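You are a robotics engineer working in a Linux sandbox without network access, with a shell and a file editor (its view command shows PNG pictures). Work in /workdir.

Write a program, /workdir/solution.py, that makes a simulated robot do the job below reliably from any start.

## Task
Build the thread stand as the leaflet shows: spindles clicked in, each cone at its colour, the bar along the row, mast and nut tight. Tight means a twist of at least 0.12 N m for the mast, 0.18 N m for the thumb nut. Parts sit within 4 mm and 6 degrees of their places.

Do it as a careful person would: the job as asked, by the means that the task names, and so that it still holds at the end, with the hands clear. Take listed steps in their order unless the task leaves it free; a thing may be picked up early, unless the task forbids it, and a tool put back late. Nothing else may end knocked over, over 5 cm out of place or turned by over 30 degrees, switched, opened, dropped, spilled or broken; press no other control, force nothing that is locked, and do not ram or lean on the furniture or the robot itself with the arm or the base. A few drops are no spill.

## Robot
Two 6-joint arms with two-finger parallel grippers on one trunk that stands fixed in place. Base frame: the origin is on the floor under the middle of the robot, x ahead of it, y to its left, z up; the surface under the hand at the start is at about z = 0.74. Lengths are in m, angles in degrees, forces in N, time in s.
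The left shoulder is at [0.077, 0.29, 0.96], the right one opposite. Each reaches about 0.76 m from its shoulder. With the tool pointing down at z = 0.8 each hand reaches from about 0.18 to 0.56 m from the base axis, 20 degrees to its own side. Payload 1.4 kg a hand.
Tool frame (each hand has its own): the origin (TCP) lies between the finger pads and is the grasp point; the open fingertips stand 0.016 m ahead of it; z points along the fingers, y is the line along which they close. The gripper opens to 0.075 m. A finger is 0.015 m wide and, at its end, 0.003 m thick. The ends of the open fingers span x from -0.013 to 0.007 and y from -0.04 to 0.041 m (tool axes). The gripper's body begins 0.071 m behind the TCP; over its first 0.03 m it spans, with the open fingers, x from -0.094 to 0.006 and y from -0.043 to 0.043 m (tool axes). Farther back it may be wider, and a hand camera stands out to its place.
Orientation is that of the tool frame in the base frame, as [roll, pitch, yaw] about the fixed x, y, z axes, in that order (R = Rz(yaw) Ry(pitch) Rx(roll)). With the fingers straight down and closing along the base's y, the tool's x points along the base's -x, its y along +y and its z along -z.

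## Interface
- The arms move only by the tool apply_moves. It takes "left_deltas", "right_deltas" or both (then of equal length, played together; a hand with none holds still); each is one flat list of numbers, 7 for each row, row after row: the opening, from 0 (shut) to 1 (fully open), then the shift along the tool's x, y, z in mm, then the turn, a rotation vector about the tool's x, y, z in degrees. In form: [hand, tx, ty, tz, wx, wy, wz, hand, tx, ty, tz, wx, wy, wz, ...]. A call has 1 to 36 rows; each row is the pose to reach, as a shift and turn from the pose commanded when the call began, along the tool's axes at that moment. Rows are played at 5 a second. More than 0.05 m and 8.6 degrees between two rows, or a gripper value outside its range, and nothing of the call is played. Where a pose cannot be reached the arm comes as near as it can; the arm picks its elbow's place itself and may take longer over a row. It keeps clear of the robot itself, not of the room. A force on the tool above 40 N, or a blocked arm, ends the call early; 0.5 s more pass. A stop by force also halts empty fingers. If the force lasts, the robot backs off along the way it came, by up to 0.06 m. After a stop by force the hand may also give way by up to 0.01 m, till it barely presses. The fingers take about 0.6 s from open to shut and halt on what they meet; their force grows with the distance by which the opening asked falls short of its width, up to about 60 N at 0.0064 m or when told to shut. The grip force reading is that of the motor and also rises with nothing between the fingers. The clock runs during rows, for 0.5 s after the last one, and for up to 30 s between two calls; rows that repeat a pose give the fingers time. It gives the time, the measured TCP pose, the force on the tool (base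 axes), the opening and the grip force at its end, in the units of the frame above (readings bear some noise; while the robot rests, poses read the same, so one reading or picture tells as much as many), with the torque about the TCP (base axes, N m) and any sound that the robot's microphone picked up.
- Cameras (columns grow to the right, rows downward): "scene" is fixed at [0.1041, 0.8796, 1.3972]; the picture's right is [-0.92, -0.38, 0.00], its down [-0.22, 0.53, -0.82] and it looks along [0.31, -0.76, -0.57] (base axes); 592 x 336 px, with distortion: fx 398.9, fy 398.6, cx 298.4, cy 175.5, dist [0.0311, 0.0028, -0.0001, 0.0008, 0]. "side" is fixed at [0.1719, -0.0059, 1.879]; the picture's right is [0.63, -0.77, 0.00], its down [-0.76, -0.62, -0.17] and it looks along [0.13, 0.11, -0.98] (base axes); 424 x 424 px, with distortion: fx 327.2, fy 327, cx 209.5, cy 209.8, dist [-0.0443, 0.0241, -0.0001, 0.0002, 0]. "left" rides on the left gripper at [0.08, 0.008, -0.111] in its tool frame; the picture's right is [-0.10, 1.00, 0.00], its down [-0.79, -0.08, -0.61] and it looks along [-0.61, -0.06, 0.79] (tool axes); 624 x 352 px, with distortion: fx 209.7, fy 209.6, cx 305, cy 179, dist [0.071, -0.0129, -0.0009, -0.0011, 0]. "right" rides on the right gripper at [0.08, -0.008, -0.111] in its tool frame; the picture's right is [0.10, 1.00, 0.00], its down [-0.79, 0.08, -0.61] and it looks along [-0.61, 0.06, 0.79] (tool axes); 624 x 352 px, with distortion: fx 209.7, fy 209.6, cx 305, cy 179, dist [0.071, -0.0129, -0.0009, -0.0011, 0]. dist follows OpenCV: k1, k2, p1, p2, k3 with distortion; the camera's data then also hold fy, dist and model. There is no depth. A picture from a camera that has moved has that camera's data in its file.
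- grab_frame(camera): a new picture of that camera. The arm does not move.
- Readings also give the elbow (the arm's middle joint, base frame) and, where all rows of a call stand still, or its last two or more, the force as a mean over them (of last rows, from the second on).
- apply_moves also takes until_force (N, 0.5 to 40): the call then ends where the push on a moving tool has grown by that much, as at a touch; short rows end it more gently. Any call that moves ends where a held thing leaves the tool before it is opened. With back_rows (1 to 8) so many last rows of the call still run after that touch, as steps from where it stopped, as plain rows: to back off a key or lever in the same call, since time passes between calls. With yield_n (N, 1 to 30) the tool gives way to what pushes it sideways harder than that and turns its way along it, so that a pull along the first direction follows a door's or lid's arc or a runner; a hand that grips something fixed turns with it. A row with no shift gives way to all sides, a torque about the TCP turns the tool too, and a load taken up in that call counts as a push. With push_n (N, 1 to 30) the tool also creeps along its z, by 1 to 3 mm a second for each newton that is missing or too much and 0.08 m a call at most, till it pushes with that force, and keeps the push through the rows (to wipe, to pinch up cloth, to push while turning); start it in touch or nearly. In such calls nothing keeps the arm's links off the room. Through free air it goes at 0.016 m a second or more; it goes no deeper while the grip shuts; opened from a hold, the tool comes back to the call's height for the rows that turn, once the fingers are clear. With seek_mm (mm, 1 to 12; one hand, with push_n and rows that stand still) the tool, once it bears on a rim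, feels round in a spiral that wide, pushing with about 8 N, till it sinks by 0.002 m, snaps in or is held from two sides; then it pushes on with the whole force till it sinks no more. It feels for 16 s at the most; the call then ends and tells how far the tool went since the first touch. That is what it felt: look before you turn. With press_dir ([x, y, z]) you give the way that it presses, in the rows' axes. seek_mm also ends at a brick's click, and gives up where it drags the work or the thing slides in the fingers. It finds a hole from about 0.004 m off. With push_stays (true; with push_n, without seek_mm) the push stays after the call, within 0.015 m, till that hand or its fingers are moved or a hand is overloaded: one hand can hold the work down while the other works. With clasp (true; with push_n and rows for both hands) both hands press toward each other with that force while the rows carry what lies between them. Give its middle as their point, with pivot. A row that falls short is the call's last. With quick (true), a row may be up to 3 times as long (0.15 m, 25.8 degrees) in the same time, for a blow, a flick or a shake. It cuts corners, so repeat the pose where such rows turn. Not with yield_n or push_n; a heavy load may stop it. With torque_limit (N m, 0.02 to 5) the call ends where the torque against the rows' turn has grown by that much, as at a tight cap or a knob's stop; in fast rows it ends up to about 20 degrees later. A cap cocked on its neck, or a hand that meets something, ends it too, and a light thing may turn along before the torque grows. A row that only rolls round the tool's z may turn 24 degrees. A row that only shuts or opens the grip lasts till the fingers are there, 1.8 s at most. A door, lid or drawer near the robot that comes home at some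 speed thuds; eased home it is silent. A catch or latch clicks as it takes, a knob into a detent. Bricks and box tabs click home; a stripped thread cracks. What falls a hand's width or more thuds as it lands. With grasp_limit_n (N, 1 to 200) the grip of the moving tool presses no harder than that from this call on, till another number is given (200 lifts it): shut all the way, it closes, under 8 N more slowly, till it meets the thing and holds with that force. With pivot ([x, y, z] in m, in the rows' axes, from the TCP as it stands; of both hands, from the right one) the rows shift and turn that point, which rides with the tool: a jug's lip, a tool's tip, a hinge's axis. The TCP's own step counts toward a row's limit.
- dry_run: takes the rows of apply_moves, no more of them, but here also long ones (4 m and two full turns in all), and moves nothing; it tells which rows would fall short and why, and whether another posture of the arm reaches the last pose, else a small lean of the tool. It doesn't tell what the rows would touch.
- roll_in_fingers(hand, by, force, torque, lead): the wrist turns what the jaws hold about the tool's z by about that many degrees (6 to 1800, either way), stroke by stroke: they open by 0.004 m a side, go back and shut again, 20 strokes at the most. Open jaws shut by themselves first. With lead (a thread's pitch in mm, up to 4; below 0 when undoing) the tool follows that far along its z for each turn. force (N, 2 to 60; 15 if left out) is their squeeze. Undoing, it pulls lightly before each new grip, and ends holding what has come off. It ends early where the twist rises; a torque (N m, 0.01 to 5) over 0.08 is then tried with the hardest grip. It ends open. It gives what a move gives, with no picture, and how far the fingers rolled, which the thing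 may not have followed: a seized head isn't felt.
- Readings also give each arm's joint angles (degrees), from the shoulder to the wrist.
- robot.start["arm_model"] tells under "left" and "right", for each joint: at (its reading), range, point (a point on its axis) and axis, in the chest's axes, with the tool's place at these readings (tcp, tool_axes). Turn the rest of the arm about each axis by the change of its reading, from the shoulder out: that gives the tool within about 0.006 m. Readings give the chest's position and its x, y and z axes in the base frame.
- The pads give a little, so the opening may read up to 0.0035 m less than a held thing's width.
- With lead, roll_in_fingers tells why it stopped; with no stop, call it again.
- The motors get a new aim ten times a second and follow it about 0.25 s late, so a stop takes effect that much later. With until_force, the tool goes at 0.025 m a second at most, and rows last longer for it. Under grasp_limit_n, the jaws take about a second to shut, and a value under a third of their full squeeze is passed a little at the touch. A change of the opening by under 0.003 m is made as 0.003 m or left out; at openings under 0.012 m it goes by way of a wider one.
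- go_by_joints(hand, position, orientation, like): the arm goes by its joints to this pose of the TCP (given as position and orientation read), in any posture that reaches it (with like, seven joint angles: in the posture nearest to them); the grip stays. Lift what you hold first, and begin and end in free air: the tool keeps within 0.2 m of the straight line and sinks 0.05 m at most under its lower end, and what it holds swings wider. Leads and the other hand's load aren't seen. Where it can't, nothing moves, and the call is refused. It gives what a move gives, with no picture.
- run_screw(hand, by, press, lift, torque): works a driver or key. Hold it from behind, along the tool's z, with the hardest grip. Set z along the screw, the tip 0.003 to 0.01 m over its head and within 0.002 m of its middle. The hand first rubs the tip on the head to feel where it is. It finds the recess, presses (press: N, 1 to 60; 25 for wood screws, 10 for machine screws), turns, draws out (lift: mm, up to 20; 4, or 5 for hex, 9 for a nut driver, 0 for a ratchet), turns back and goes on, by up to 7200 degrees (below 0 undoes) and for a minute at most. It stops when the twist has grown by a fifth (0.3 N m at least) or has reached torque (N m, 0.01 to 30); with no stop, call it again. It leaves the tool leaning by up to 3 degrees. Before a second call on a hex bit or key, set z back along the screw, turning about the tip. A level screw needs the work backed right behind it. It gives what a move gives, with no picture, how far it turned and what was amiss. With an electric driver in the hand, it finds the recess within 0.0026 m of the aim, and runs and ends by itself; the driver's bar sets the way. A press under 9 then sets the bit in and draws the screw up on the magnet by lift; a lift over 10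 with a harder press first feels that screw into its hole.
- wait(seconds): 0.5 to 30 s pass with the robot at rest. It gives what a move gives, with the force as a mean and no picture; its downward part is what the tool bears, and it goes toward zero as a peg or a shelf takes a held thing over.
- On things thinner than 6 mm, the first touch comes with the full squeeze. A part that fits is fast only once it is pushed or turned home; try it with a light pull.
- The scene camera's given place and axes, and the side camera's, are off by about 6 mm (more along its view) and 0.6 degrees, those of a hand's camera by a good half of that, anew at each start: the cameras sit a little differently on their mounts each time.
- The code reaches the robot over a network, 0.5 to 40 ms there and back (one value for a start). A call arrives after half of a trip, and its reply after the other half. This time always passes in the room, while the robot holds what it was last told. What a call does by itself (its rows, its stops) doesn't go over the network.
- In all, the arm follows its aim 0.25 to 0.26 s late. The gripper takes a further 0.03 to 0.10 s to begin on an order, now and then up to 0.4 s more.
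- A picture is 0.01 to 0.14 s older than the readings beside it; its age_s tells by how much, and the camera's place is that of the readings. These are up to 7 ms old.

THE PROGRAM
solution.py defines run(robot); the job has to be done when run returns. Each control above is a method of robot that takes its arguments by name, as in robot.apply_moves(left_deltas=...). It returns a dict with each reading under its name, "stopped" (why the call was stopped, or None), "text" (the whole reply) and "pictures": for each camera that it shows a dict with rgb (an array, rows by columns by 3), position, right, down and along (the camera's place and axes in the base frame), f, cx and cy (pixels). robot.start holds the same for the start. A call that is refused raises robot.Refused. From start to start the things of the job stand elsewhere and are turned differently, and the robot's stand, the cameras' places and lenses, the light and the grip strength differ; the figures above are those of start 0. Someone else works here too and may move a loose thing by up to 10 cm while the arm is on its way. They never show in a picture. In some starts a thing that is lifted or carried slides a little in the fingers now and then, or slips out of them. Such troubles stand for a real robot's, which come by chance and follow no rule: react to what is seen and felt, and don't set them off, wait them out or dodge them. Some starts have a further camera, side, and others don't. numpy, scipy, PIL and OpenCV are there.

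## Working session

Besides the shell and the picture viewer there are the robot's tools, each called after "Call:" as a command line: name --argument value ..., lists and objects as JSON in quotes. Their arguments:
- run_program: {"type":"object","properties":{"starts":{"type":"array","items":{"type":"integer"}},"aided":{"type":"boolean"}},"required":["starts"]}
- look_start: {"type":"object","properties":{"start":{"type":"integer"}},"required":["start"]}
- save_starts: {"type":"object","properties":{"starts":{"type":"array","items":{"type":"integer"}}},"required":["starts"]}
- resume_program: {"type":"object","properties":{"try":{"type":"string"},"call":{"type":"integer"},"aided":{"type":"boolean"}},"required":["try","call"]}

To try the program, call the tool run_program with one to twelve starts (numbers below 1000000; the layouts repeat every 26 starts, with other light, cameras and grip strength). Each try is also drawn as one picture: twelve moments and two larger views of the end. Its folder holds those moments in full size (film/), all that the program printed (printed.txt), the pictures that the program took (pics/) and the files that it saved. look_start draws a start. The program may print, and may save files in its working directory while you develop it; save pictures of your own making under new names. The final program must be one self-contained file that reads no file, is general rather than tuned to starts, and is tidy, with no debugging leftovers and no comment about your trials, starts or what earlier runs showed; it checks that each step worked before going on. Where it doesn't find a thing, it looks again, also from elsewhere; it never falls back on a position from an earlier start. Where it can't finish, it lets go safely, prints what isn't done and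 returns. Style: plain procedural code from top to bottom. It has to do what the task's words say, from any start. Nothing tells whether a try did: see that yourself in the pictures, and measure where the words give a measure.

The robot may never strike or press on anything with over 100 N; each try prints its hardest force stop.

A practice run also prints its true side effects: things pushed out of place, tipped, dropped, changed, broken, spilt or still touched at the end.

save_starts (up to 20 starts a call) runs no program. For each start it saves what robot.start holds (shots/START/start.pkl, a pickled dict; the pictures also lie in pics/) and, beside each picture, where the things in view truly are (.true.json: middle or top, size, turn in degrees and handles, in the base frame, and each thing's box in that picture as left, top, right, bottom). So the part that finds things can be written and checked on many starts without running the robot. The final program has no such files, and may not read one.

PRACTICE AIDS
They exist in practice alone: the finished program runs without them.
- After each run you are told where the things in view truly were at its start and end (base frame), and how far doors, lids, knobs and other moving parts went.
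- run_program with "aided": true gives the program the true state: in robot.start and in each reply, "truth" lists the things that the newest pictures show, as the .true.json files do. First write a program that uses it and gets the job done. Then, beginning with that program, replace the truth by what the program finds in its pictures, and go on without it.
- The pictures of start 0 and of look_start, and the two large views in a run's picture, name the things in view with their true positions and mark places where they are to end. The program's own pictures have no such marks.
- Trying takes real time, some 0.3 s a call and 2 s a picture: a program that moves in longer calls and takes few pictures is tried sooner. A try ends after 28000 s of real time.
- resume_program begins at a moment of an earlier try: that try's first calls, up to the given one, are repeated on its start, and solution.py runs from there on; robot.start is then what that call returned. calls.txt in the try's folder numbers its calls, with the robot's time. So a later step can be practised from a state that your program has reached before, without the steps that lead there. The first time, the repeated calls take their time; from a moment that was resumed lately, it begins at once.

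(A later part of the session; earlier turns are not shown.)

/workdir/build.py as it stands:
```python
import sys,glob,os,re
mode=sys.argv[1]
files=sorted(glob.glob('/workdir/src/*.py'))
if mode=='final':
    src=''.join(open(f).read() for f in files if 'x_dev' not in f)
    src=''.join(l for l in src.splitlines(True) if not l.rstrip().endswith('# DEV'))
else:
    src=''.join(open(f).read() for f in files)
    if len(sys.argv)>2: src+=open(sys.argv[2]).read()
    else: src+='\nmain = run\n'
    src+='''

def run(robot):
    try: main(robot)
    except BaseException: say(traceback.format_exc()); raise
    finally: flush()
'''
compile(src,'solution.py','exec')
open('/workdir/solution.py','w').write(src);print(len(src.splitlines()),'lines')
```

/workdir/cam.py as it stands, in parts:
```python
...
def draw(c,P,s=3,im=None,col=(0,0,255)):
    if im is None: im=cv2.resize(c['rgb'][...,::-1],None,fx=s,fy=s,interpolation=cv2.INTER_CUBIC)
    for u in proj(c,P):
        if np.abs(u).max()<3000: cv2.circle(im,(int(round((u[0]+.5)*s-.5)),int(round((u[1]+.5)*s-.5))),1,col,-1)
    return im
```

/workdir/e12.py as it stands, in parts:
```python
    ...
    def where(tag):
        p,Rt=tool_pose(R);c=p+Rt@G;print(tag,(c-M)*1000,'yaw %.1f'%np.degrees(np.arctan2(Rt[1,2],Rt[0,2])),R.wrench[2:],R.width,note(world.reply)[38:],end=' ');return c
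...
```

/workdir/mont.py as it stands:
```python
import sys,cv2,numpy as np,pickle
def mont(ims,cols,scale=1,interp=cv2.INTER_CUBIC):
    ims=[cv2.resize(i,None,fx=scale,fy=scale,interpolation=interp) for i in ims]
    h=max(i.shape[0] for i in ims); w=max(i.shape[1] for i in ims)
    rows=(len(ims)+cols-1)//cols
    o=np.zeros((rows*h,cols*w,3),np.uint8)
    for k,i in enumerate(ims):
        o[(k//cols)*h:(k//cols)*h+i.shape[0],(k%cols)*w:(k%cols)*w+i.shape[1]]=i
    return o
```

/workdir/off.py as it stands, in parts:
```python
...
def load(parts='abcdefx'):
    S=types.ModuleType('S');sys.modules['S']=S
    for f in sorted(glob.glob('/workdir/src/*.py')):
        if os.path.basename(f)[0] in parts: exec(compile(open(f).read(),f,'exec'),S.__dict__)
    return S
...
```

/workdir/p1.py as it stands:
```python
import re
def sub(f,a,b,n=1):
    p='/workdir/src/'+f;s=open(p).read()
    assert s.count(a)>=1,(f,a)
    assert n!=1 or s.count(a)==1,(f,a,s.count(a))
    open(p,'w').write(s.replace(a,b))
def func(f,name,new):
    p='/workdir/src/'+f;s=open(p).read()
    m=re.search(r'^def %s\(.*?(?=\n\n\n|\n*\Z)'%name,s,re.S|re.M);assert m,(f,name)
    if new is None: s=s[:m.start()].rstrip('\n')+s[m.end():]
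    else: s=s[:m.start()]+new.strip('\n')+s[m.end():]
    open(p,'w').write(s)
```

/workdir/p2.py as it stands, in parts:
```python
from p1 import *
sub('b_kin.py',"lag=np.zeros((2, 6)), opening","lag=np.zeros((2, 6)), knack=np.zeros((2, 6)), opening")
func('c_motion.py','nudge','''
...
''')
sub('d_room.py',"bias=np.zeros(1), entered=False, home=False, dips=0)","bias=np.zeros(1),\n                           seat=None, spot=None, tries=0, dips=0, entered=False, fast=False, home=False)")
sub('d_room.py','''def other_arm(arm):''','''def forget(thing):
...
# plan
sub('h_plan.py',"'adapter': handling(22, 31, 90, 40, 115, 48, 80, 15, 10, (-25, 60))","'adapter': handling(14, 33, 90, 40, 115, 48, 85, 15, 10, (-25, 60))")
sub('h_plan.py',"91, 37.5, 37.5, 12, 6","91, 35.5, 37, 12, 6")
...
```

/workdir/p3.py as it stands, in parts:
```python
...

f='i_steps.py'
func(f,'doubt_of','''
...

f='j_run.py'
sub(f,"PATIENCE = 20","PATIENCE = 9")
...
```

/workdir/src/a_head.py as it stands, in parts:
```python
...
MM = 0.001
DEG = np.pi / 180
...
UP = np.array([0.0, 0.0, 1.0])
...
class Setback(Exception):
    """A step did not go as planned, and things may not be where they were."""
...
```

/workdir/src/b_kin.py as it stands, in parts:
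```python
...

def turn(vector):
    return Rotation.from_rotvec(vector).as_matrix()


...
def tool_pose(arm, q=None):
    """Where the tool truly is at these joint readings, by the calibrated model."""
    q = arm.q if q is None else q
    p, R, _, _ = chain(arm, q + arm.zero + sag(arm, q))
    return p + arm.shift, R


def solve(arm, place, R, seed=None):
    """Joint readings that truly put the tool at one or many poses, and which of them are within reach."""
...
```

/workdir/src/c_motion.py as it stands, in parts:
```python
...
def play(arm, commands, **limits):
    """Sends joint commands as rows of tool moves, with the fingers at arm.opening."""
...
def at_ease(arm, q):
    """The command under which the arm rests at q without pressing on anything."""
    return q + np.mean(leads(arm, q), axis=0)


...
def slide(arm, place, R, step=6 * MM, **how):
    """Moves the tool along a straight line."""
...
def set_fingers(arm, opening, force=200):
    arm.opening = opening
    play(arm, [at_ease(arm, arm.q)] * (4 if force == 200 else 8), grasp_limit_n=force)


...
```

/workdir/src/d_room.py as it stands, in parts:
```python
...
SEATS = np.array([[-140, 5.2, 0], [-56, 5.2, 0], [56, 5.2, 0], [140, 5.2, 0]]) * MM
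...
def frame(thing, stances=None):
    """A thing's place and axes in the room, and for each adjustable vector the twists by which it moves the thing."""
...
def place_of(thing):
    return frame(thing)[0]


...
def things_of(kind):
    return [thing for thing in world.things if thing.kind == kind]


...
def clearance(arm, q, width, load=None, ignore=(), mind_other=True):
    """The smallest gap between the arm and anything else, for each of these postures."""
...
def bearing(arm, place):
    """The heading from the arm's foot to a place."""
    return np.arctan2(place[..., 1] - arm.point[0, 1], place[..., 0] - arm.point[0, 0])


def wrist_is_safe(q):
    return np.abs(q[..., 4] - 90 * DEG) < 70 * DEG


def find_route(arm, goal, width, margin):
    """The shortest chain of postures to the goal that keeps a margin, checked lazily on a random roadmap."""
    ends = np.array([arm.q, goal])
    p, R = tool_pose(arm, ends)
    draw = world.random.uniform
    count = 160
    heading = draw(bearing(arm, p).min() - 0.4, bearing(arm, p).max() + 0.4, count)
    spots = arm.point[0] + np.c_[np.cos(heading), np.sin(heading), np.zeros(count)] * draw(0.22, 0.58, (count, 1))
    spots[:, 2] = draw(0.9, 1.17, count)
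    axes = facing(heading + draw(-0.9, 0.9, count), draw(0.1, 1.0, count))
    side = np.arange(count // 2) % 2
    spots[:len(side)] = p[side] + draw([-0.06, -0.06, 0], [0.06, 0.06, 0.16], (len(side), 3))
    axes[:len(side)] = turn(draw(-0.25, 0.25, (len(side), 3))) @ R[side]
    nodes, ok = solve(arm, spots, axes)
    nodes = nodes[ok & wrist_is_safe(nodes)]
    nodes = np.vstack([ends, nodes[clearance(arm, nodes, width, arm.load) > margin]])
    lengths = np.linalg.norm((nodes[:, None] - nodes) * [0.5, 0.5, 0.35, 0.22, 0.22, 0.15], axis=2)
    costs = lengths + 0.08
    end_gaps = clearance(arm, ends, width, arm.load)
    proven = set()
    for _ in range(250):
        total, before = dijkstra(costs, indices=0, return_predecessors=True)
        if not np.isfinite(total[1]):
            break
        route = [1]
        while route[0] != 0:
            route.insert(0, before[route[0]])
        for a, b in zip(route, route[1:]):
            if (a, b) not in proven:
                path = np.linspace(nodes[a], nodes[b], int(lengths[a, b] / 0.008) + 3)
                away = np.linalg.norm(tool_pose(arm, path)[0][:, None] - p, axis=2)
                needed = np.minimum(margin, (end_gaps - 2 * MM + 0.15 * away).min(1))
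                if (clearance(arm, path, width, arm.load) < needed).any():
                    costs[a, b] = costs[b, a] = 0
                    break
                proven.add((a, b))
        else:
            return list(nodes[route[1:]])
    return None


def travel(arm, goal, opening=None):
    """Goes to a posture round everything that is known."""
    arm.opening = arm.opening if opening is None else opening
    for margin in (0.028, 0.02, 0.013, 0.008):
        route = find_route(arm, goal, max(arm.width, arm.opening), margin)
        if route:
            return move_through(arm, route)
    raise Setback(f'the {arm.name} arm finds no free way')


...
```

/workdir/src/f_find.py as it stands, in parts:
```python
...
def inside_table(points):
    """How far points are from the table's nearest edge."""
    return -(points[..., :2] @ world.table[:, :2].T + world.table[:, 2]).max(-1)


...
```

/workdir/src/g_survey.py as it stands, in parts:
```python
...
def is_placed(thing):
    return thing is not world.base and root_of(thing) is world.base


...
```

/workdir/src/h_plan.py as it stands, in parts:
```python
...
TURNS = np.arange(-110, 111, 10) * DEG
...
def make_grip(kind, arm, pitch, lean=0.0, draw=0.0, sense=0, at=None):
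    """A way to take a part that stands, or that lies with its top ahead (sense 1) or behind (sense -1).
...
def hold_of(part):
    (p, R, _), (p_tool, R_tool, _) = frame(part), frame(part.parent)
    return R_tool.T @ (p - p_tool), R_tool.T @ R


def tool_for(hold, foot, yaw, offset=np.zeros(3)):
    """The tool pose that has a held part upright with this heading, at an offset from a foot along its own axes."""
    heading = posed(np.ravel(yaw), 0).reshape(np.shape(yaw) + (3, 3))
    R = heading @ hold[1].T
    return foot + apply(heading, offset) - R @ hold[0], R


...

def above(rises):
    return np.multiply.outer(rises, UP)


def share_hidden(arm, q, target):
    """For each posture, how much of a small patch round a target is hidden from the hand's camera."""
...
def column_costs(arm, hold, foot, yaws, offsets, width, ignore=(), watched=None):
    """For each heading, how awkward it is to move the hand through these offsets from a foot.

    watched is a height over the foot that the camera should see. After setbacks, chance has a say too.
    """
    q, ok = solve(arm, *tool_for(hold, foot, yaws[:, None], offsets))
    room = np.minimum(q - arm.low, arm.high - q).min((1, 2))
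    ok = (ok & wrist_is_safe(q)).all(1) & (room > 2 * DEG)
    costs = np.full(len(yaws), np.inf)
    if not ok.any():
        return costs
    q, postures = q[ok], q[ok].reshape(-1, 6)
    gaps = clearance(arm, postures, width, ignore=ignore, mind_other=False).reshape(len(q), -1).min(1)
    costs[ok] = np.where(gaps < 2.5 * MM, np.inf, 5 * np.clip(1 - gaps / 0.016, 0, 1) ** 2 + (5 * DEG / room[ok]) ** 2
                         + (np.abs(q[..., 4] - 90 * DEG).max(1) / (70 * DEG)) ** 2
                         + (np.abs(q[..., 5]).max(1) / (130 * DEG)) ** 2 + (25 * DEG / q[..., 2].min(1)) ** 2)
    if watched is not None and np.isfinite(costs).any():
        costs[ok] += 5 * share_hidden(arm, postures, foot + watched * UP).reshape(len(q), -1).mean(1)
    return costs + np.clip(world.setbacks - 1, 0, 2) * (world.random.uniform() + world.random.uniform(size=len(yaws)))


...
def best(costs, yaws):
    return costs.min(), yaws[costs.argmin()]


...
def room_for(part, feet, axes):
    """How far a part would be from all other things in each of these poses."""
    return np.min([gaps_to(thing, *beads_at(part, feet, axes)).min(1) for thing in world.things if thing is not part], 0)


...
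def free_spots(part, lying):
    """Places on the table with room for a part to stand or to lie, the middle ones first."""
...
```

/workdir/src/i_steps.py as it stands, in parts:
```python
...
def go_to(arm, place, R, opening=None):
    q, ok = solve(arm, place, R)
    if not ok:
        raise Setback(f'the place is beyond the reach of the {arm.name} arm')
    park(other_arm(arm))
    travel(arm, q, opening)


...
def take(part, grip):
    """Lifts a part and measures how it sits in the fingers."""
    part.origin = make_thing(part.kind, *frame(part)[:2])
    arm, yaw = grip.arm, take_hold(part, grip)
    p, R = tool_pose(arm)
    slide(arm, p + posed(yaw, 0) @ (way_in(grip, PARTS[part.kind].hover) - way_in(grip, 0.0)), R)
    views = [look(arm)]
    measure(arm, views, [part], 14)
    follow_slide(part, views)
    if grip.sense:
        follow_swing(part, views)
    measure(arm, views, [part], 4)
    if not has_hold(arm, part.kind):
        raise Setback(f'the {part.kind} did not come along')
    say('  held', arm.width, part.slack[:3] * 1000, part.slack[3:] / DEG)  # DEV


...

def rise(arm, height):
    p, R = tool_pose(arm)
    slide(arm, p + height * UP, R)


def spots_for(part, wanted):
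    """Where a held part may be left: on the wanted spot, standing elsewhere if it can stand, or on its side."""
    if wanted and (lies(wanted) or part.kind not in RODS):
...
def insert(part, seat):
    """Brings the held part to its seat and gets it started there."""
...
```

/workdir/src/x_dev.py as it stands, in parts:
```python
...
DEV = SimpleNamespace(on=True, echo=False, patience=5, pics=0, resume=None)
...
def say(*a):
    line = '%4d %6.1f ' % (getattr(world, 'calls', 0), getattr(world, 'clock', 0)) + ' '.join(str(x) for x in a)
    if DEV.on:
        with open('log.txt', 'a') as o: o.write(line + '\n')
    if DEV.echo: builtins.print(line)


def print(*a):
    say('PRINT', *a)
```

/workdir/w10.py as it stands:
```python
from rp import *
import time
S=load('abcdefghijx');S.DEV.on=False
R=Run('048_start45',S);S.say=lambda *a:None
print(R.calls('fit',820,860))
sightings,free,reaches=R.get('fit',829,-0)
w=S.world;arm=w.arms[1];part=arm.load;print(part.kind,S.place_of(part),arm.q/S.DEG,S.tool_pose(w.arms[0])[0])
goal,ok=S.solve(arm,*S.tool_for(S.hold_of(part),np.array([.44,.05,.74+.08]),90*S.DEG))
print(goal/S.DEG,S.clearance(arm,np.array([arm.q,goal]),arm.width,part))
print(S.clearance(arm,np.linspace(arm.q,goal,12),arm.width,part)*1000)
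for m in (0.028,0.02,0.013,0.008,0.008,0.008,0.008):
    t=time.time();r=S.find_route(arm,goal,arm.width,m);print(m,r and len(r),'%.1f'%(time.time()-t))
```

```bash
cd /workdir; export OMP_NUM_THREADS=1 OPENBLAS_NUM_THREADS=1; cat > e_tmp.py <<'EOF'
from p1 import *
sub('d_room.py',"""    spots[:len(side)] = p[side] + draw([-0.06, -0.06, 0], [0.06, 0.06, 0.16], (len(side), 3))
    axes[:len(side)] = turn(draw(-0.25, 0.25, (len(side), 3))) @ R[side]
""","""    scatter = draw(0, 1, (len(side), 1))
    spots[:len(side)] = p[side] + scatter * draw(-0.09, 0.09, (len(side), 3)) + above(draw(0.02, 0.25, len(side)))
    axes[:len(side)] = turn(scatter * draw(-0.3, 0.3, (len(side), 3))) @ R[side]
""")
sub('d_room.py',"for margin in (0.028, 0.02, 0.013, 0.008):","for margin in (0.028, 0.02, 0.015, 0.011, 0.008, 0.008):")
func('h_plan.py','above',None)
sub('b_kin.py',"def turn(vector):","""def above(rises):
    return np.multiply.outer(rises, UP)


def turn(vector):""")
sub('h_plan.py',"    costs[ok] = np.where(gaps < 2.5 * MM, np.inf,","    costs[ok] = np.where(gaps < (1 if arm.load else 2.5) * MM, np.inf,")
func('i_steps.py','rise','''def rise(arm, height):
    """Lifts the hand straight up, as far as it reaches."""
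    (p, R), heights = tool_pose(arm), np.linspace(0, height, 9)
    reached = np.cumprod(solve(arm, p + above(heights[1:]), R, arm.q)[1]).sum()
    if reached:
        slide(arm, p + heights[reached] * UP, R)
''')
sub('j_run.py',"""        p, R = tool_pose(arm)
        if clearance(arm, arm.q[None], arm.width, arm.load, mind_other=False)[0] > 0.016 or not solve(arm, p + 0.02 * UP, R, arm.q)[1]:
            break
        rise(arm, 0.02)
""","""        if clearance(arm, arm.q[None], arm.width, arm.load, mind_other=False)[0] < 0.016:
            rise(arm, 0.02)
""")
EOF
python3 e_tmp.py; python3 build.py dev; python3 w10.py | tail -7; grep -n "posed" src/d_room.py | head -3
```

```text
2273 lines
0.028 3 2.1
0.02 None 3.1
0.013 None 3.3
0.008 None 3.1
0.008 None 3.2
0.008 None 3.2
0.008 None 3.3
109:def posed(yaw, tilt):
```

```bash
cd /workdir; export OMP_NUM_THREADS=1 OPENBLAS_NUM_THREADS=1; cat >> w10.py <<'EOF'
p,Rr=S.tool_pose(arm);hs=np.arange(0,0.3,0.03)
q,ok=S.solve(arm,p+S.above(hs),Rr);print(ok,S.wrist_is_safe(q),S.clearance(arm,q,arm.width,part)*1000)
p,Rr=S.tool_pose(arm,goal)
q,ok=S.solve(arm,p+S.above(hs),Rr);print(ok,S.wrist_is_safe(q),S.clearance(arm,q,arm.width,part)*1000)
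EOF
sed -i 's/^for m in (.*/for m in eval(sys.argv[1]):/' w10.py; python3 w10.py "()" | tail -2
```

```text
[ True  True  True  True  True  True  True  True False False] [ True  True  True  True  True  True  True  True  True  True] [23.14 28.92 28.92 36.15 43.38 50.   50.   50.   50.   50.  ]
[ True  True  True  True  True  True False False False False] [ True  True  True  True  True  True  True  True  True  True] [50. 50. 50. 50. 50. 50. 50. 50. 50. 50.]
```

```bash
cd /workdir; export OMP_NUM_THREADS=1 OPENBLAS_NUM_THREADS=1; cat > e_tmp.py <<'EOF'
from p1 import *
sub('d_room.py',"""    costs = lengths + 0.08
    end_gaps = clearance(arm, ends, width, arm.load)
    proven = set()
    for _ in range(250):
        total, before = dijkstra(costs, indices=0, return_predecessors=True)
""","""    end_gaps = clearance(arm, ends, width, arm.load)
    proven, blocked = np.zeros((2, *lengths.shape), bool)
    for failures in range(250):
        costs = lengths + 0.08 + failures * lengths ** 3 * ~proven
        total, before = dijkstra(costs * ~blocked, indices=0, return_predecessors=True)
""")
sub('d_room.py',"if (a, b) not in proven:","if not proven[a, b]:")
sub('d_room.py',"costs[a, b] = costs[b, a] = 0","blocked[a, b] = blocked[b, a] = True")
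sub('d_room.py',"proven.add((a, b))","proven[a, b] = proven[b, a] = True")
sub('d_room.py','''"""The shortest chain of postures to the goal that keeps a margin, checked lazily on a random roadmap."""''','''"""A chain of postures to the goal that keeps a margin, checked lazily on a random roadmap; failures favour short legs."""''')
EOF
python3 e_tmp.py; python3 build.py dev; python3 w10.py "[0.028]*5+[0.02]*4" | tail -11 | head -9
```

```text
2273 lines
0.028 6 1.5
0.028 9 2.9
0.028 7 1.7
0.028 7 2.2
0.028 7 1.1
0.02 7 0.8
0.02 7 0.9
0.02 5 0.7
0.02 7 1.1
```

```bash
cd /workdir; cat > m_drop.py <<'EOF'

TESTS = PLAN
KIND, TILT, SEAT = TESTS[int(os.getcwd().rpartition('start')[2])]
DROP = {KIND: TILT}
DEV.patience = 3
ORDER = (['mast', 'bar', 'nut'] if KIND in ('mast', 'bar', 'nut') else ['spindle', 'dish', 'adapter', 'cone'])
ORDER = ORDER[:ORDER.index(KIND) + 1]
_move_through, _open_seats = move_through, open_seats


def open_seats(kind):
    return [s for s in _open_seats(kind) if s[0] in (0, SEATS[SEAT, 0])]


def undone():
    return [kind for kind in ORDER if open_seats(kind) or not all(t.home for t in things_of(kind) if is_placed(t))]


def move_through(arm, postures):
    part = arm.load
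    if not (part and DROP.get(part.kind) is not None and part.tries == 1 and not part.spot):
        return _move_through(arm, postures)
    tilt = DROP.pop(part.kind)
    rng = np.random.default_rng(int(abs(arm.q.sum()) * 1e6))
    spots = [s for s in free_spots(part, False) if inside_table(s.place) > 0.11 and room_for(part, s.place[None], s.R)[0] > 0.035 and s.place[0] < 0.5]
    spots.sort(key=lambda s: np.linalg.norm(s.place - place_of(part)) + rng.uniform(0, 0.1))
    for s in spots:
        foot = s.place + (0.03 if tilt else 0.1) * UP
        yaws = bearing(arm, foot) + TURNS
        hold = hold_of(part)
        hold = hold[0], hold[1] @ turn([rng.uniform(-.2, .2) * bool(tilt), -tilt * DEG, 0]).T
        costs = column_costs(arm, hold, foot, yaws, above([0, 0.02]), 0.075)
        cost, yaw = best(costs + rng.uniform(0, 3, len(costs)), yaws)
        if np.isfinite(cost):
            break
    else:
        say('NO DROP'); return _move_through(arm, postures)
    go_to(arm, *tool_for(hold, foot, yaw))
    say('DROP', part.kind, foot * 1000, 'axis', frame(part)[1][:, 2])
    arm.opening = 0.075
    play(arm, [at_ease(arm, arm.q)] * 6, grasp_limit_n=200)
    arm.load = None; rise(arm, 0.09); arm.load = part
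    set_fingers(arm, 0)
    raise Setback('dev drop')


main = run
EOF
cat build.py; python3 - <<'EOF'
import numpy as np,sys
sys.path.insert(0,'/workdir')
from off import *
S=load('abcdefghijx')
g=S.make_grip('adapter',None,25*S.DEG);h=g.hold
for tilt in (50,-50):
    hold=h[0],h[1]@S.turn([0,-tilt*S.DEG,0]).T
    p,R=S.tool_for(hold,np.zeros(3),0.0);print(tilt,'finger dir',R[:,2],'part axis',(R@h[1])[:,2])
EOF
```

```text
import sys,glob,os,re
mode=sys.argv[1]
files=sorted(glob.glob('/workdir/src/*.py'))
if mode=='final':
    src=''.join(open(f).read() for f in files if 'x_dev' not in f)
    src=''.join(l for l in src.splitlines(True) if not l.rstrip().endswith('# DEV'))
else:
    src=''.join(open(f).read() for f in files)
    if len(sys.argv)>2: src+=open(sys.argv[2]).read()
    else: src+='\nmain = run\n'
    src+='''

def run(robot):
    try: main(robot)
    except BaseException: say(traceback.format_exc()); raise
    finally: flush()
'''
compile(src,'solution.py','exec')
open('/workdir/solution.py','w').write(src);print(len(src.splitlines()),'lines')
50 finger dir [ 0.97  0.   -0.26] part axis [-0.77  0.    0.64]
-50 finger dir [-0.42  0.   -0.91] part axis [0.77 0.   0.64]
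```

```bash
cd /workdir; python3 - <<'EOF'
plan={0:('spindle',0,1),3:('spindle',0,2),4:('spindle',-50,0),5:('spindle',50,3),6:('adapter',-60,1),7:('adapter',45,2),8:('adapter',-60,3),9:('cone',-45,1),10:('cone',40,0),11:('mast',0,0),12:('nut',-65,0),13:('bar',0,0)}
open('m_tmp.py','w').write(open('m_drop.py').read().replace('PLAN',repr(plan)))
EOF
python3 build.py dev m_tmp.py
```

```text
2318 lines
```

Call:
run_program --starts '[0,3,4,5,6,7,8,9,10,11,12,13]'

```text
start 0: the program ran to its end; ended at 645 s after 211 calls; force stops 0; side effects: none; picture: runs/049_start0/film.png
truly, at the start (base frame, m): thread stand base middle [0.384, 0.077, 0.755], turned -89.0 degrees; cone dish middle [0.319, -0.189, 0.747], turned -45.0 degrees; cone adapter middle [0.617, 0.405, 0.761], turned -10.0 degrees; yellow thread cone middle [0.514, 0.336, 0.796], turned -94.0 degrees; cone dish middle [0.327, -0.311, 0.747], turned 8.0 degrees; cone adapter middle [0.575, 0.149, 0.761], turned -63.0 degrees; orange thread cone middle [0.363, 0.384, 0.796], turned -158.0 degrees; cone dish middle [0.563, -0.374, 0.747], turned -29.0 degrees; cone adapter middle [0.506, 0.075, 0.761], turned -171.0 degrees; teal thread cone middle [0.464, 0.522, 0.796], turned 143.0 degrees; cone dish middle [0.461, -0.219, 0.747], turned 4.0 degrees; cone adapter middle [0.517, 0.245, 0.761], turned -70.0 degrees; purple thread cone middle [0.317, 0.474, 0.796], turned -9.0 degrees; thread guide bar middle [0.269, 0.115, 0.758], turned -87.0 degrees; spindle middle [0.565, -0.007, 0.799], turned -80.0 degrees; spindle middle [0.572, -0.051, 0.799], turned -80.0 degrees
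truly, at the end (base frame, m): thread stand base middle [0.384, 0.077, 0.755], turned -89.0 degrees; cone dish middle [0.319, -0.189, 0.747], turned -45.0 degrees; cone adapter middle [0.617, 0.405, 0.761], turned -10.0 degrees; yellow thread cone middle [0.514, 0.336, 0.796], turned -94.0 degrees; cone dish middle [0.327, -0.311, 0.747], turned 8.0 degrees; cone adapter middle [0.575, 0.149, 0.761], turned -63.0 degrees; orange thread cone middle [0.363, 0.384, 0.796], turned -158.0 degrees; cone dish middle [0.563, -0.374, 0.747], turned -29.0 degrees; cone adapter middle [0.506, 0.075, 0.761], turned -171.0 degrees; teal thread cone middle [0.464, 0.522, 0.796], turned 143.0 degrees; cone dish middle [0.461, -0.219, 0.747], turned 4.0 degrees; cone adapter middle [0.517, 0.245, 0.761], turned -70.0 degrees; purple thread cone middle [0.317, 0.474, 0.796], turned -9.0 degrees; thread guide bar middle [0.269, 0.115, 0.758], turned -87.0 degrees; spindle middle [0.486, 0.001, 0.789], turned -84.0 degrees; spindle middle [0.572, -0.051, 0.799], turned -80.0 degrees

start 3: the program ran to its end; ended at 676 s after 227 calls; force stops 0; side effects: none; picture: runs/049_start3/film.png
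truly, at the start (base frame, m): thread stand base middle [0.354, 0.019, 0.755], turned -89.0 degrees; cone dish middle [0.225, -0.225, 0.747], turned -151.0 degrees; cone adapter middle [0.481, 0.11, 0.761], turned -133.0 degrees; yellow thread cone middle [0.328, 0.272, 0.796], turned -94.0 degrees; cone dish middle [0.295, -0.4, 0.747], turned -11.0 degrees; cone adapter middle [0.567, 0.169, 0.761], turned -53.0 degrees; orange thread cone middle [0.357, 0.362, 0.796], turned 129.0 degrees; cone dish middle [0.345, -0.289, 0.747], turned 31.0 degrees; cone adapter middle [0.502, 0.181, 0.761], turned -134.0 degrees; teal thread cone middle [0.424, 0.469, 0.796], turned 14.0 degrees; cone dish middle [0.488, -0.311, 0.747], turned 9.0 degrees; cone adapter middle [0.585, 0.261, 0.761], turned -145.0 degrees; purple thread cone middle [0.22, 0.392, 0.796], turned 20.0 degrees; thread guide bar middle [0.246, 0.036, 0.758], turned -94.0 degrees; spindle middle [0.507, 0.014, 0.799], turned -95.0 degrees; spindle middle [0.503, -0.031, 0.799], turned -95.0 degrees
truly, at the end (base frame, m): thread stand base middle [0.354, 0.019, 0.755], turned -89.0 degrees; cone dish middle [0.225, -0.225, 0.747], turned -151.0 degrees; cone adapter middle [0.481, 0.11, 0.761], turned -133.0 degrees; yellow thread cone middle [0.328, 0.272, 0.796], turned -94.0 degrees; cone dish middle [0.295, -0.4, 0.747], turned -11.0 degrees; cone adapter middle [0.567, 0.169, 0.761], turned -53.0 degrees; orange thread cone middle [0.357, 0.362, 0.796], turned 129.0 degrees; cone dish middle [0.345, -0.289, 0.747], turned 31.0 degrees; cone adapter middle [0.502, 0.181, 0.761], turned -134.0 degrees; teal thread cone middle [0.424, 0.469, 0.796], turned 14.0 degrees; cone dish middle [0.488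, -0.311, 0.747], turned 9.0 degrees; cone adapter middle [0.585, 0.261, 0.761], turned -145.0 degrees; purple thread cone middle [0.22, 0.392, 0.796], turned 20.0 degrees; thread guide bar middle [0.246, 0.036, 0.758], turned -94.0 degrees; spindle middle [0.448, 0.255, 0.789], turned -9.0 degrees; spindle middle [0.506, -0.03, 0.799], turned -97.0 degrees

start 4: the program ran to its end; ended at 530 s after 211 calls; force stops 0; side effects: none; picture: runs/049_start4/film.png
truly, at the start (base frame, m): thread stand base middle [0.395, 0.112, 0.755], turned -86.0 degrees; cone dish middle [0.303, -0.152, 0.747], turned -14.0 degrees; cone adapter middle [0.563, 0.102, 0.761], turned 110.0 degrees; yellow thread cone middle [0.494, 0.411, 0.796], turned -76.0 degrees; cone dish middle [0.372, -0.299, 0.747], turned -166.0 degrees; cone adapter middle [0.519, 0.298, 0.761], turned 50.0 degrees; orange thread cone middle [0.253, 0.313, 0.796], turned 11.0 degrees; cone dish middle [0.421, -0.154, 0.747], turned -55.0 degrees; cone adapter middle [0.61, 0.036, 0.761], turned 142.0 degrees; teal thread cone middle [0.407, 0.55, 0.796], turned 178.0 degrees; cone dish middle [0.527, -0.32, 0.747], turned 174.0 degrees; cone adapter middle [0.625, 0.289, 0.761], turned 48.0 degrees; purple thread cone middle [0.27, 0.422, 0.796], turned -132.0 degrees; thread guide bar middle [0.257, 0.089, 0.758], turned -95.0 degrees; spindle middle [0.527, -0.039, 0.799], turned -72.0 degrees; spindle middle [0.541, -0.082, 0.799], turned -72.0 degrees
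truly, at the end (base frame, m): thread stand base middle [0.395, 0.112, 0.755], turned -86.0 degrees; cone dish middle [0.303, -0.152, 0.747], turned -14.0 degrees; cone adapter middle [0.563, 0.102, 0.761], turned 110.0 degrees; yellow thread cone middle [0.494, 0.411, 0.796], turned -76.0 degrees; cone dish middle [0.372, -0.299, 0.747], turned -166.0 degrees; cone adapter middle [0.519, 0.298, 0.761], turned 50.0 degrees; orange thread cone middle [0.253, 0.313, 0.796], turned 11.0 degrees; cone dish middle [0.421, -0.154, 0.747], turned -55.0 degrees; cone adapter middle [0.61, 0.036, 0.761], turned 142.0 degrees; teal thread cone middle [0.407, 0.55, 0.796], turned 178.0 degrees; cone dish middle [0.527, -0.32, 0.747], turned 174.0 degrees; cone adapter middle [0.625, 0.289, 0.761], turned 48.0 degrees; purple thread cone middle [0.27, 0.422, 0.796], turned -132.0 degrees; thread guide bar middle [0.257, 0.089, 0.758], turned -95.0 degrees; spindle middle [0.391, 0.252, 0.806], turned -85.0 degrees; spindle middle [0.54, -0.082, 0.799], turned -72.0 degrees

start 5: the program ran to its end; ended at 279 s after 95 calls; force stops 0; side effects: none; picture: runs/049_start5/film.png
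truly, at the start (base frame, m): thread stand base middle [0.413, 0.025, 0.755], turned -90.0 degrees; cone dish middle [0.343, -0.268, 0.747], turned -109.0 degrees; cone adapter middle [0.611, 0.17, 0.761], turned -145.0 degrees; yellow thread cone middle [0.514, 0.263, 0.796], turned -43.0 degrees; cone dish middle [0.441, -0.216, 0.747], turned -175.0 degrees; cone adapter middle [0.316, 0.485, 0.761], turned 89.0 degrees; orange thread cone middle [0.304, 0.244, 0.796], turned -133.0 degrees; cone dish middle [0.48, -0.459, 0.747], turned -80.0 degrees; cone adapter middle [0.594, 0.057, 0.761], turned -130.0 degrees; teal thread cone middle [0.523, 0.412, 0.796], turned -3.0 degrees; cone dish middle [0.273, -0.413, 0.747], turned 61.0 degrees; cone adapter middle [0.548, 0.176, 0.761], turned -176.0 degrees; purple thread cone middle [0.314, 0.355, 0.796], turned 109.0 degrees; thread guide bar middle [0.277, 0.024, 0.758], turned -103.0 degrees; spindle middle [0.538, -0.102, 0.799], turned -79.0 degrees; spindle middle [0.546, -0.146, 0.799], turned -79.0 degrees
truly, at the end (base frame, m): thread stand base middle [0.412, 0.025, 0.755], turned -90.0 degrees; cone dish middle [0.343, -0.268, 0.747], turned -109.0 degrees; cone adapter middle [0.611, 0.17, 0.761], turned -145.0 degrees; yellow thread cone middle [0.514, 0.263, 0.796], turned -43.0 degrees; cone dish middle [0.441, -0.216, 0.747], turned -175.0 degrees; cone adapter middle [0.316, 0.485, 0.761], turned 89.0 degrees; orange thread cone middle [0.304, 0.244, 0.796], turned -133.0 degrees; cone dish middle [0.48, -0.459, 0.747], turned -80.0 degrees; cone adapter middle [0.594, 0.057, 0.761], turned -130.0 degrees; teal thread cone middle [0.523, 0.412, 0.796], turned -3.0 degrees; cone dish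 middle [0.273, -0.413, 0.747], turned 61.0 degrees; cone adapter middle [0.548, 0.176, 0.761], turned -176.0 degrees; purple thread cone middle [0.314, 0.355, 0.796], turned 109.0 degrees; thread guide bar middle [0.277, 0.024, 0.758], turned -103.0 degrees; spindle middle [0.417, -0.115, 0.806], turned -25.0 degrees; spindle middle [0.546, -0.146, 0.799], turned -79.0 degrees

start 6: the program ran to its end; ended at 762 s after 281 calls; force stops 0; side effects: none; picture: runs/049_start6/film.png
truly, at the start (base frame, m): thread stand base middle [0.411, 0.041, 0.755], turned -99.0 degrees; cone dish middle [0.286, -0.266, 0.747], turned 93.0 degrees; cone adapter middle [0.556, 0.237, 0.761], turned -69.0 degrees; yellow thread cone middle [0.348, 0.312, 0.796], turned -111.0 degrees; cone dish middle [0.294, -0.416, 0.747], turned 51.0 degrees; cone adapter middle [0.607, 0.127, 0.761], turned 132.0 degrees; orange thread cone middle [0.25, 0.275, 0.796], turned 55.0 degrees; cone dish middle [0.404, -0.241, 0.747], turned 88.0 degrees; cone adapter middle [0.531, 0.097, 0.761], turned -158.0 degrees; teal thread cone middle [0.423, 0.398, 0.796], turned -177.0 degrees; cone dish middle [0.444, -0.427, 0.747], turned -170.0 degrees; cone adapter middle [0.569, 0.007, 0.761], turned 133.0 degrees; purple thread cone middle [0.41, 0.499, 0.796], turned -105.0 degrees; thread guide bar middle [0.285, 0.003, 0.758], turned -85.0 degrees; spindle middle [0.541, -0.074, 0.799], turned -83.0 degrees; spindle middle [0.546, -0.119, 0.799], turned -83.0 degrees
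truly, at the end (base frame, m): thread stand base middle [0.41, 0.041, 0.755], turned -99.0 degrees; cone dish middle [0.286, -0.266, 0.747], turned 93.0 degrees; cone adapter middle [0.423, 0.096, 0.809], turned 79.0 degrees; yellow thread cone middle [0.348, 0.312, 0.796], turned -111.0 degrees; cone dish middle [0.294, -0.416, 0.747], turned 51.0 degrees; cone adapter middle [0.607, 0.127, 0.761], turned 132.0 degrees; orange thread cone middle [0.25, 0.275, 0.796], turned 55.0 degrees; cone dish middle [0.404, -0.241, 0.747], turned 88.0 degrees; cone adapter middle [0.531, 0.097, 0.761], turned -158.0 degrees; teal thread cone middle [0.423, 0.398, 0.796], turned -177.0 degrees; cone dish middle [0.424, 0.095, 0.781], turned -120.0 degrees; cone adapter middle [0.569, 0.007, 0.761], turned 133.0 degrees; purple thread cone middle [0.41, 0.499, 0.796], turned -105.0 degrees; thread guide bar middle [0.285, 0.003, 0.758], turned -85.0 degrees; spindle middle [0.424, 0.096, 0.806], turned -74.0 degrees; spindle middle [0.546, -0.119, 0.799], turned -83.0 degrees

start 7: the program ran to its end; ended at 541 s after 231 calls; force stops 0; side effects: none; picture: runs/049_start7/film.png
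truly, at the start (base frame, m): thread stand base middle [0.413, 0.075, 0.755], turned -90.0 degrees; cone dish middle [0.428, -0.172, 0.747], turned -85.0 degrees; cone adapter middle [0.612, 0.139, 0.761], turned -169.0 degrees; yellow thread cone middle [0.397, 0.307, 0.796], turned -88.0 degrees; cone dish middle [0.389, -0.387, 0.747], turned -27.0 degrees; cone adapter middle [0.54, 0.093, 0.761], turned -96.0 degrees; orange thread cone middle [0.299, 0.302, 0.796], turned -9.0 degrees; cone dish middle [0.282, -0.147, 0.747], turned 10.0 degrees; cone adapter middle [0.591, 0.265, 0.761], turned 88.0 degrees; teal thread cone middle [0.439, 0.437, 0.796], turned -170.0 degrees; cone dish middle [0.377, -0.273, 0.747], turned -61.0 degrees; cone adapter middle [0.519, 0.175, 0.761], turned -114.0 degrees; purple thread cone middle [0.293, 0.453, 0.796], turned 48.0 degrees; thread guide bar middle [0.315, 0.084, 0.758], turned -86.0 degrees; spindle middle [0.554, 0.011, 0.799], turned -95.0 degrees; spindle middle [0.551, -0.034, 0.799], turned -95.0 degrees
truly, at the end (base frame, m): thread stand base middle [0.413, 0.075, 0.755], turned -90.0 degrees; cone dish middle [0.428, -0.172, 0.747], turned -85.0 degrees; cone adapter middle [0.612, 0.139, 0.761], turned -169.0 degrees; yellow thread cone middle [0.397, 0.307, 0.796], turned -88.0 degrees; cone dish middle [0.418, 0.019, 0.781], turned 27.0 degrees; cone adapter middle [0.54, 0.093, 0.761], turned -96.0 degrees; orange thread cone middle [0.299, 0.302, 0.796], turned -9.0 degrees; cone dish middle [0.282, -0.147, 0.747], turned 10.0 degrees; cone adapter middle [0.591, 0.265, 0.761], turned 88.0 degrees; teal thread cone middle [0.439, 0.437, 0.796], turned -170.0 degrees; cone dish middle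 [0.377, -0.273, 0.747], turned -61.0 degrees; cone adapter middle [0.418, 0.019, 0.809], turned -137.0 degrees; purple thread cone middle [0.293, 0.453, 0.796], turned 48.0 degrees; thread guide bar middle [0.315, 0.084, 0.758], turned -86.0 degrees; spindle middle [0.418, 0.019, 0.806], turned -82.0 degrees; spindle middle [0.55, -0.034, 0.799], turned -95.0 degrees

start 8: the program ran to its end; ended at 693 s after 275 calls; force stops 0; side effects: none; picture: runs/049_start8/film.png
truly, at the start (base frame, m): thread stand base middle [0.354, -0.039, 0.755], turned -95.0 degrees; cone dish middle [0.231, -0.25, 0.747], turned 9.0 degrees; cone adapter middle [0.486, 0.102, 0.761], turned -32.0 degrees; yellow thread cone middle [0.368, 0.233, 0.796], turned 61.0 degrees; cone dish middle [0.274, -0.443, 0.747], turned 176.0 degrees; cone adapter middle [0.282, 0.236, 0.761], turned 16.0 degrees; orange thread cone middle [0.194, 0.223, 0.796], turned 41.0 degrees; cone dish middle [0.431, -0.499, 0.747], turned 78.0 degrees; cone adapter middle [0.578, 0.14, 0.761], turned -154.0 degrees; teal thread cone middle [0.469, 0.42, 0.796], turned 129.0 degrees; cone dish middle [0.448, -0.355, 0.747], turned -173.0 degrees; cone adapter middle [0.353, 0.31, 0.761], turned 8.0 degrees; purple thread cone middle [0.219, 0.381, 0.796], turned -11.0 degrees; thread guide bar middle [0.219, -0.017, 0.758], turned -99.0 degrees; spindle middle [0.503, -0.095, 0.799], turned -100.0 degrees; spindle middle [0.495, -0.139, 0.799], turned -100.0 degrees
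truly, at the end (base frame, m): thread stand base middle [0.354, -0.039, 0.755], turned -95.0 degrees; cone dish middle [0.231, -0.25, 0.747], turned 9.0 degrees; cone adapter middle [0.347, -0.179, 0.809], turned -41.0 degrees; yellow thread cone middle [0.368, 0.233, 0.796], turned 61.0 degrees; cone dish middle [0.274, -0.443, 0.747], turned 176.0 degrees; cone adapter middle [0.282, 0.236, 0.761], turned 16.0 degrees; orange thread cone middle [0.194, 0.223, 0.796], turned 41.0 degrees; cone dish middle [0.431, -0.499, 0.747], turned 78.0 degrees; cone adapter middle [0.578, 0.14, 0.761], turned -154.0 degrees; teal thread cone middle [0.469, 0.42, 0.796], turned 129.0 degrees; cone dish middle [0.347, -0.179, 0.781], turned -149.0 degrees; cone adapter middle [0.353, 0.31, 0.761], turned 8.0 degrees; purple thread cone middle [0.219, 0.381, 0.796], turned -11.0 degrees; thread guide bar middle [0.219, -0.017, 0.758], turned -99.0 degrees; spindle middle [0.347, -0.179, 0.806], turned -144.0 degrees; spindle middle [0.495, -0.139, 0.799], turned -100.0 degrees

start 9: the program ran to its end; ended at 691 s after 300 calls; force stops 0; side effects: none; picture: runs/049_start9/film.png
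truly, at the start (base frame, m): thread stand base middle [0.4, 0.043, 0.755], turned -91.0 degrees; cone dish middle [0.277, -0.171, 0.747], turned 169.0 degrees; cone adapter middle [0.581, 0.355, 0.761], turned 12.0 degrees; yellow thread cone middle [0.408, 0.353, 0.796], turned -75.0 degrees; cone dish middle [0.42, -0.231, 0.747], turned -108.0 degrees; cone adapter middle [0.556, 0.186, 0.761], turned 148.0 degrees; orange thread cone middle [0.291, 0.284, 0.796], turned 165.0 degrees; cone dish middle [0.307, -0.363, 0.747], turned -84.0 degrees; cone adapter middle [0.5, 0.119, 0.761], turned -33.0 degrees; teal thread cone middle [0.468, 0.495, 0.796], turned -43.0 degrees; cone dish middle [0.411, -0.383, 0.747], turned -125.0 degrees; cone adapter middle [0.57, 0.057, 0.761], turned -124.0 degrees; purple thread cone middle [0.369, 0.496, 0.796], turned 156.0 degrees; thread guide bar middle [0.302, 0.073, 0.758], turned -94.0 degrees; spindle middle [0.568, -0.013, 0.799], turned -91.0 degrees; spindle middle [0.567, -0.058, 0.799], turned -91.0 degrees
truly, at the end (base frame, m): thread stand base middle [0.4, 0.043, 0.755], turned -91.0 degrees; cone dish middle [0.405, 0.099, 0.781], turned -144.0 degrees; cone adapter middle [0.581, 0.355, 0.761], turned 12.0 degrees; yellow thread cone middle [0.408, 0.353, 0.796], turned -75.0 degrees; cone dish middle [0.42, -0.231, 0.747], turned -108.0 degrees; cone adapter middle [0.556, 0.186, 0.761], turned 148.0 degrees; orange thread cone middle [0.404, 0.1, 0.833], turned 118.0 degrees; cone dish middle [0.307, -0.363, 0.747], turned -84.0 degrees; cone adapter middle [0.405, 0.099, 0.809], turned -35.0 degrees; teal thread cone middle [0.468, 0.495, 0.796], turned -43.0 degrees; cone dish middle [0.411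, -0.383, 0.747], turned -125.0 degrees; cone adapter middle [0.57, 0.057, 0.761], turned -124.0 degrees; purple thread cone middle [0.369, 0.496, 0.796], turned 156.0 degrees; thread guide bar middle [0.302, 0.073, 0.758], turned -94.0 degrees; spindle middle [0.567, -0.058, 0.799], turned -91.0 degrees; spindle middle [0.566, -0.103, 0.799], turned -91.0 degrees

start 10: the program ran to its end; ended at 721 s after 273 calls; force stops 0; side effects: none; picture: runs/049_start10/film.png
truly, at the start (base frame, m): thread stand base middle [0.403, -0.015, 0.755], turned -84.0 degrees; cone dish middle [0.317, -0.366, 0.747], turned -151.0 degrees; cone adapter middle [0.527, 0.062, 0.761], turned 154.0 degrees; yellow thread cone middle [0.432, 0.305, 0.796], turned -159.0 degrees; cone dish middle [0.433, -0.267, 0.747], turned -137.0 degrees; cone adapter middle [0.344, 0.222, 0.761], turned -45.0 degrees; orange thread cone middle [0.268, 0.219, 0.796], turned -176.0 degrees; cone dish middle [0.314, -0.484, 0.747], turned -99.0 degrees; cone adapter middle [0.505, -0.032, 0.761], turned 84.0 degrees; teal thread cone middle [0.527, 0.405, 0.796], turned -145.0 degrees; cone dish middle [0.511, -0.467, 0.747], turned 90.0 degrees; cone adapter middle [0.232, -0.121, 0.761], turned -173.0 degrees; purple thread cone middle [0.32, 0.433, 0.796], turned -4.0 degrees; thread guide bar middle [0.29, -0.03, 0.758], turned -90.0 degrees; spindle middle [0.541, -0.133, 0.799], turned -72.0 degrees; spindle middle [0.554, -0.176, 0.799], turned -72.0 degrees
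truly, at the end (base frame, m): thread stand base middle [0.403, -0.015, 0.755], turned -84.0 degrees; cone dish middle [0.317, -0.366, 0.747], turned -151.0 degrees; yellow thread cone middle [0.393, 0.126, 0.833], turned 27.0 degrees; cone dish middle [0.394, 0.125, 0.781], turned -98.0 degrees; cone adapter middle [0.344, 0.222, 0.761], turned -45.0 degrees; orange thread cone middle [0.268, 0.219, 0.796], turned -176.0 degrees; cone dish middle [0.314, -0.484, 0.747], turned -99.0 degrees; cone adapter middle [0.505, -0.032, 0.761], turned 84.0 degrees; teal thread cone middle [0.527, 0.405, 0.796], turned -145.0 degrees; cone dish middle [0.511, -0.467, 0.747], turned 90.0 degrees; cone adapter middle [0.232, -0.121, 0.761], turned -173.0 degrees; purple thread cone middle [0.32, 0.433, 0.796], turned -4.0 degrees; thread guide bar middle [0.29, -0.03, 0.758], turned -90.0 degrees; spindle middle [0.394, 0.125, 0.806], turned 11.0 degrees; spindle middle [0.554, -0.176, 0.799], turned -72.0 degrees; spindle middle [0.567, -0.219, 0.799], turned -72.0 degrees

start 11: the program ran to its end; ended at 528 s after 196 calls; force stops 0; side effects: none; picture: runs/049_start11/film.png
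truly, at the start (base frame, m): thread stand base middle [0.389, -0.042, 0.755], turned -94.0 degrees; cone dish middle [0.261, -0.256, 0.747], turned -92.0 degrees; cone adapter middle [0.517, 0.053, 0.761], turned 139.0 degrees; yellow thread cone middle [0.429, 0.235, 0.796], turned -83.0 degrees; cone dish middle [0.322, -0.416, 0.747], turned -171.0 degrees; cone adapter middle [0.599, -0.159, 0.761], turned 135.0 degrees; orange thread cone middle [0.273, 0.207, 0.796], turned -29.0 degrees; cone dish middle [0.401, -0.307, 0.747], turned 53.0 degrees; cone adapter middle [0.489, 0.147, 0.761], turned 122.0 degrees; teal thread cone middle [0.459, 0.336, 0.796], turned 39.0 degrees; cone dish middle [0.444, -0.416, 0.747], turned -21.0 degrees; cone adapter middle [0.592, 0.028, 0.761], turned -20.0 degrees; purple thread cone middle [0.313, 0.36, 0.796], turned -7.0 degrees; thread guide bar middle [0.278, -0.042, 0.758], turned -89.0 degrees; spindle middle [0.521, -0.062, 0.799], turned -92.0 degrees; spindle middle [0.519, -0.107, 0.799], turned -92.0 degrees
truly, at the end (base frame, m): thread stand base middle [0.389, -0.042, 0.755], turned -94.0 degrees; cone dish middle [0.261, -0.256, 0.747], turned -92.0 degrees; cone adapter middle [0.517, 0.053, 0.761], turned 139.0 degrees; yellow thread cone middle [0.429, 0.235, 0.796], turned -83.0 degrees; cone dish middle [0.322, -0.416, 0.747], turned -171.0 degrees; cone adapter middle [0.599, -0.159, 0.761], turned 135.0 degrees; orange thread cone middle [0.273, 0.207, 0.796], turned -29.0 degrees; cone dish middle [0.401, -0.307, 0.747], turned 53.0 degrees; cone adapter middle [0.489, 0.147, 0.761], turned 122.0 degrees; teal thread cone middle [0.459, 0.336, 0.796], turned 39.0 degrees; cone dish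 middle [0.444, -0.416, 0.747], turned -21.0 degrees; cone adapter middle [0.592, 0.028, 0.761], turned -20.0 degrees; purple thread cone middle [0.313, 0.36, 0.796], turned -7.0 degrees; thread guide bar middle [0.278, -0.042, 0.758], turned -89.0 degrees; spindle middle [0.521, -0.062, 0.799], turned -92.0 degrees; spindle middle [0.519, -0.107, 0.799], turned -92.0 degrees

start 12: the program ran to its end; ended at 1199 s after 486 calls; force stops 0; side effects: none; picture: runs/049_start12/film.png
truly, at the start (base frame, m): thread stand base middle [0.345, -0.034, 0.755], turned -89.0 degrees; cone dish middle [0.189, -0.278, 0.747], turned -27.0 degrees; cone adapter middle [0.452, 0.155, 0.761], turned -1.0 degrees; yellow thread cone middle [0.426, 0.233, 0.796], turned 171.0 degrees; cone dish middle [0.369, -0.462, 0.747], turned -168.0 degrees; cone adapter middle [0.54, 0.137, 0.761], turned 175.0 degrees; orange thread cone middle [0.244, 0.239, 0.796], turned -178.0 degrees; cone dish middle [0.261, -0.447, 0.747], turned -62.0 degrees; cone adapter middle [0.464, 0.096, 0.761], turned 138.0 degrees; teal thread cone middle [0.478, 0.354, 0.796], turned -56.0 degrees; cone dish middle [0.452, -0.37, 0.747], turned -83.0 degrees; cone adapter middle [0.453, -0.005, 0.761], turned 132.0 degrees; purple thread cone middle [0.333, 0.333, 0.796], turned -137.0 degrees; thread guide bar middle [0.209, -0.021, 0.758], turned -96.0 degrees; spindle middle [0.491, -0.11, 0.799], turned -86.0 degrees; spindle middle [0.494, -0.155, 0.799], turned -86.0 degrees
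truly, at the end (base frame, m): thread stand base middle [0.345, -0.034, 0.755], turned -89.0 degrees; cone dish middle [0.189, -0.278, 0.747], turned -27.0 degrees; cone adapter middle [0.452, 0.155, 0.761], turned -1.0 degrees; yellow thread cone middle [0.426, 0.233, 0.796], turned 171.0 degrees; cone dish middle [0.369, -0.462, 0.747], turned -168.0 degrees; cone adapter middle [0.54, 0.137, 0.761], turned 175.0 degrees; orange thread cone middle [0.244, 0.239, 0.796], turned -178.0 degrees; cone dish middle [0.261, -0.447, 0.747], turned -62.0 degrees; cone adapter middle [0.464, 0.096, 0.761], turned 138.0 degrees; teal thread cone middle [0.478, 0.354, 0.796], turned -56.0 degrees; cone dish middle [0.452, -0.37, 0.747], turned -83.0 degrees; cone adapter middle [0.453, -0.005, 0.761], turned 132.0 degrees; purple thread cone middle [0.333, 0.333, 0.796], turned -137.0 degrees; thread guide bar middle [0.35, -0.033, 0.974], turned -89.0 degrees; spindle middle [0.491, -0.11, 0.799], turned -86.0 degrees; spindle middle [0.494, -0.155, 0.799], turned -86.0 degrees

start 13: the program ran to its end; ended at 920 s after 384 calls; force stops 0; side effects: none; picture: runs/049_start13/film.png
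truly, at the start (base frame, m): thread stand base middle [0.411, -0.032, 0.755], turned -92.0 degrees; cone dish middle [0.284, -0.28, 0.747], turned 86.0 degrees; cone adapter middle [0.523, 0.295, 0.761], turned -4.0 degrees; yellow thread cone middle [0.469, 0.204, 0.796], turned 100.0 degrees; cone dish middle [0.381, -0.39, 0.747], turned -171.0 degrees; cone adapter middle [0.601, 0.267, 0.761], turned 58.0 degrees; orange thread cone middle [0.34, 0.229, 0.796], turned 167.0 degrees; cone dish middle [0.289, -0.369, 0.747], turned 84.0 degrees; cone adapter middle [0.237, 0.189, 0.761], turned -99.0 degrees; teal thread cone middle [0.47, 0.4, 0.796], turned -72.0 degrees; cone dish middle [0.622, -0.45, 0.747], turned -17.0 degrees; cone adapter middle [0.603, 0.085, 0.761], turned 154.0 degrees; purple thread cone middle [0.323, 0.335, 0.796], turned -73.0 degrees; thread guide bar middle [0.304, -0.019, 0.758], turned -98.0 degrees; spindle middle [0.552, 0.001, 0.799], turned -75.0 degrees; spindle middle [0.563, -0.042, 0.799], turned -75.0 degrees
truly, at the end (base frame, m): thread stand base middle [0.411, -0.032, 0.755], turned -92.0 degrees; cone dish middle [0.284, -0.28, 0.747], turned 86.0 degrees; cone adapter middle [0.523, 0.295, 0.761], turned -4.0 degrees; yellow thread cone middle [0.469, 0.204, 0.796], turned 100.0 degrees; cone dish middle [0.381, -0.39, 0.747], turned -171.0 degrees; cone adapter middle [0.601, 0.267, 0.761], turned 58.0 degrees; orange thread cone middle [0.34, 0.229, 0.796], turned 167.0 degrees; cone dish middle [0.289, -0.369, 0.747], turned 84.0 degrees; cone adapter middle [0.237, 0.189, 0.761], turned -99.0 degrees; teal thread cone middle [0.47, 0.4, 0.796], turned -72.0 degrees; cone dish middle [0.622, -0.45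, 0.747], turned -17.0 degrees; cone adapter middle [0.603, 0.085, 0.761], turned 154.0 degrees; purple thread cone middle [0.323, 0.335, 0.796], turned -73.0 degrees; thread guide bar middle [0.417, -0.033, 0.974], turned -92.0 degrees; spindle middle [0.552, 0.001, 0.799], turned -76.0 degrees; spindle middle [0.563, -0.042, 0.799], turned -76.0 degrees
```

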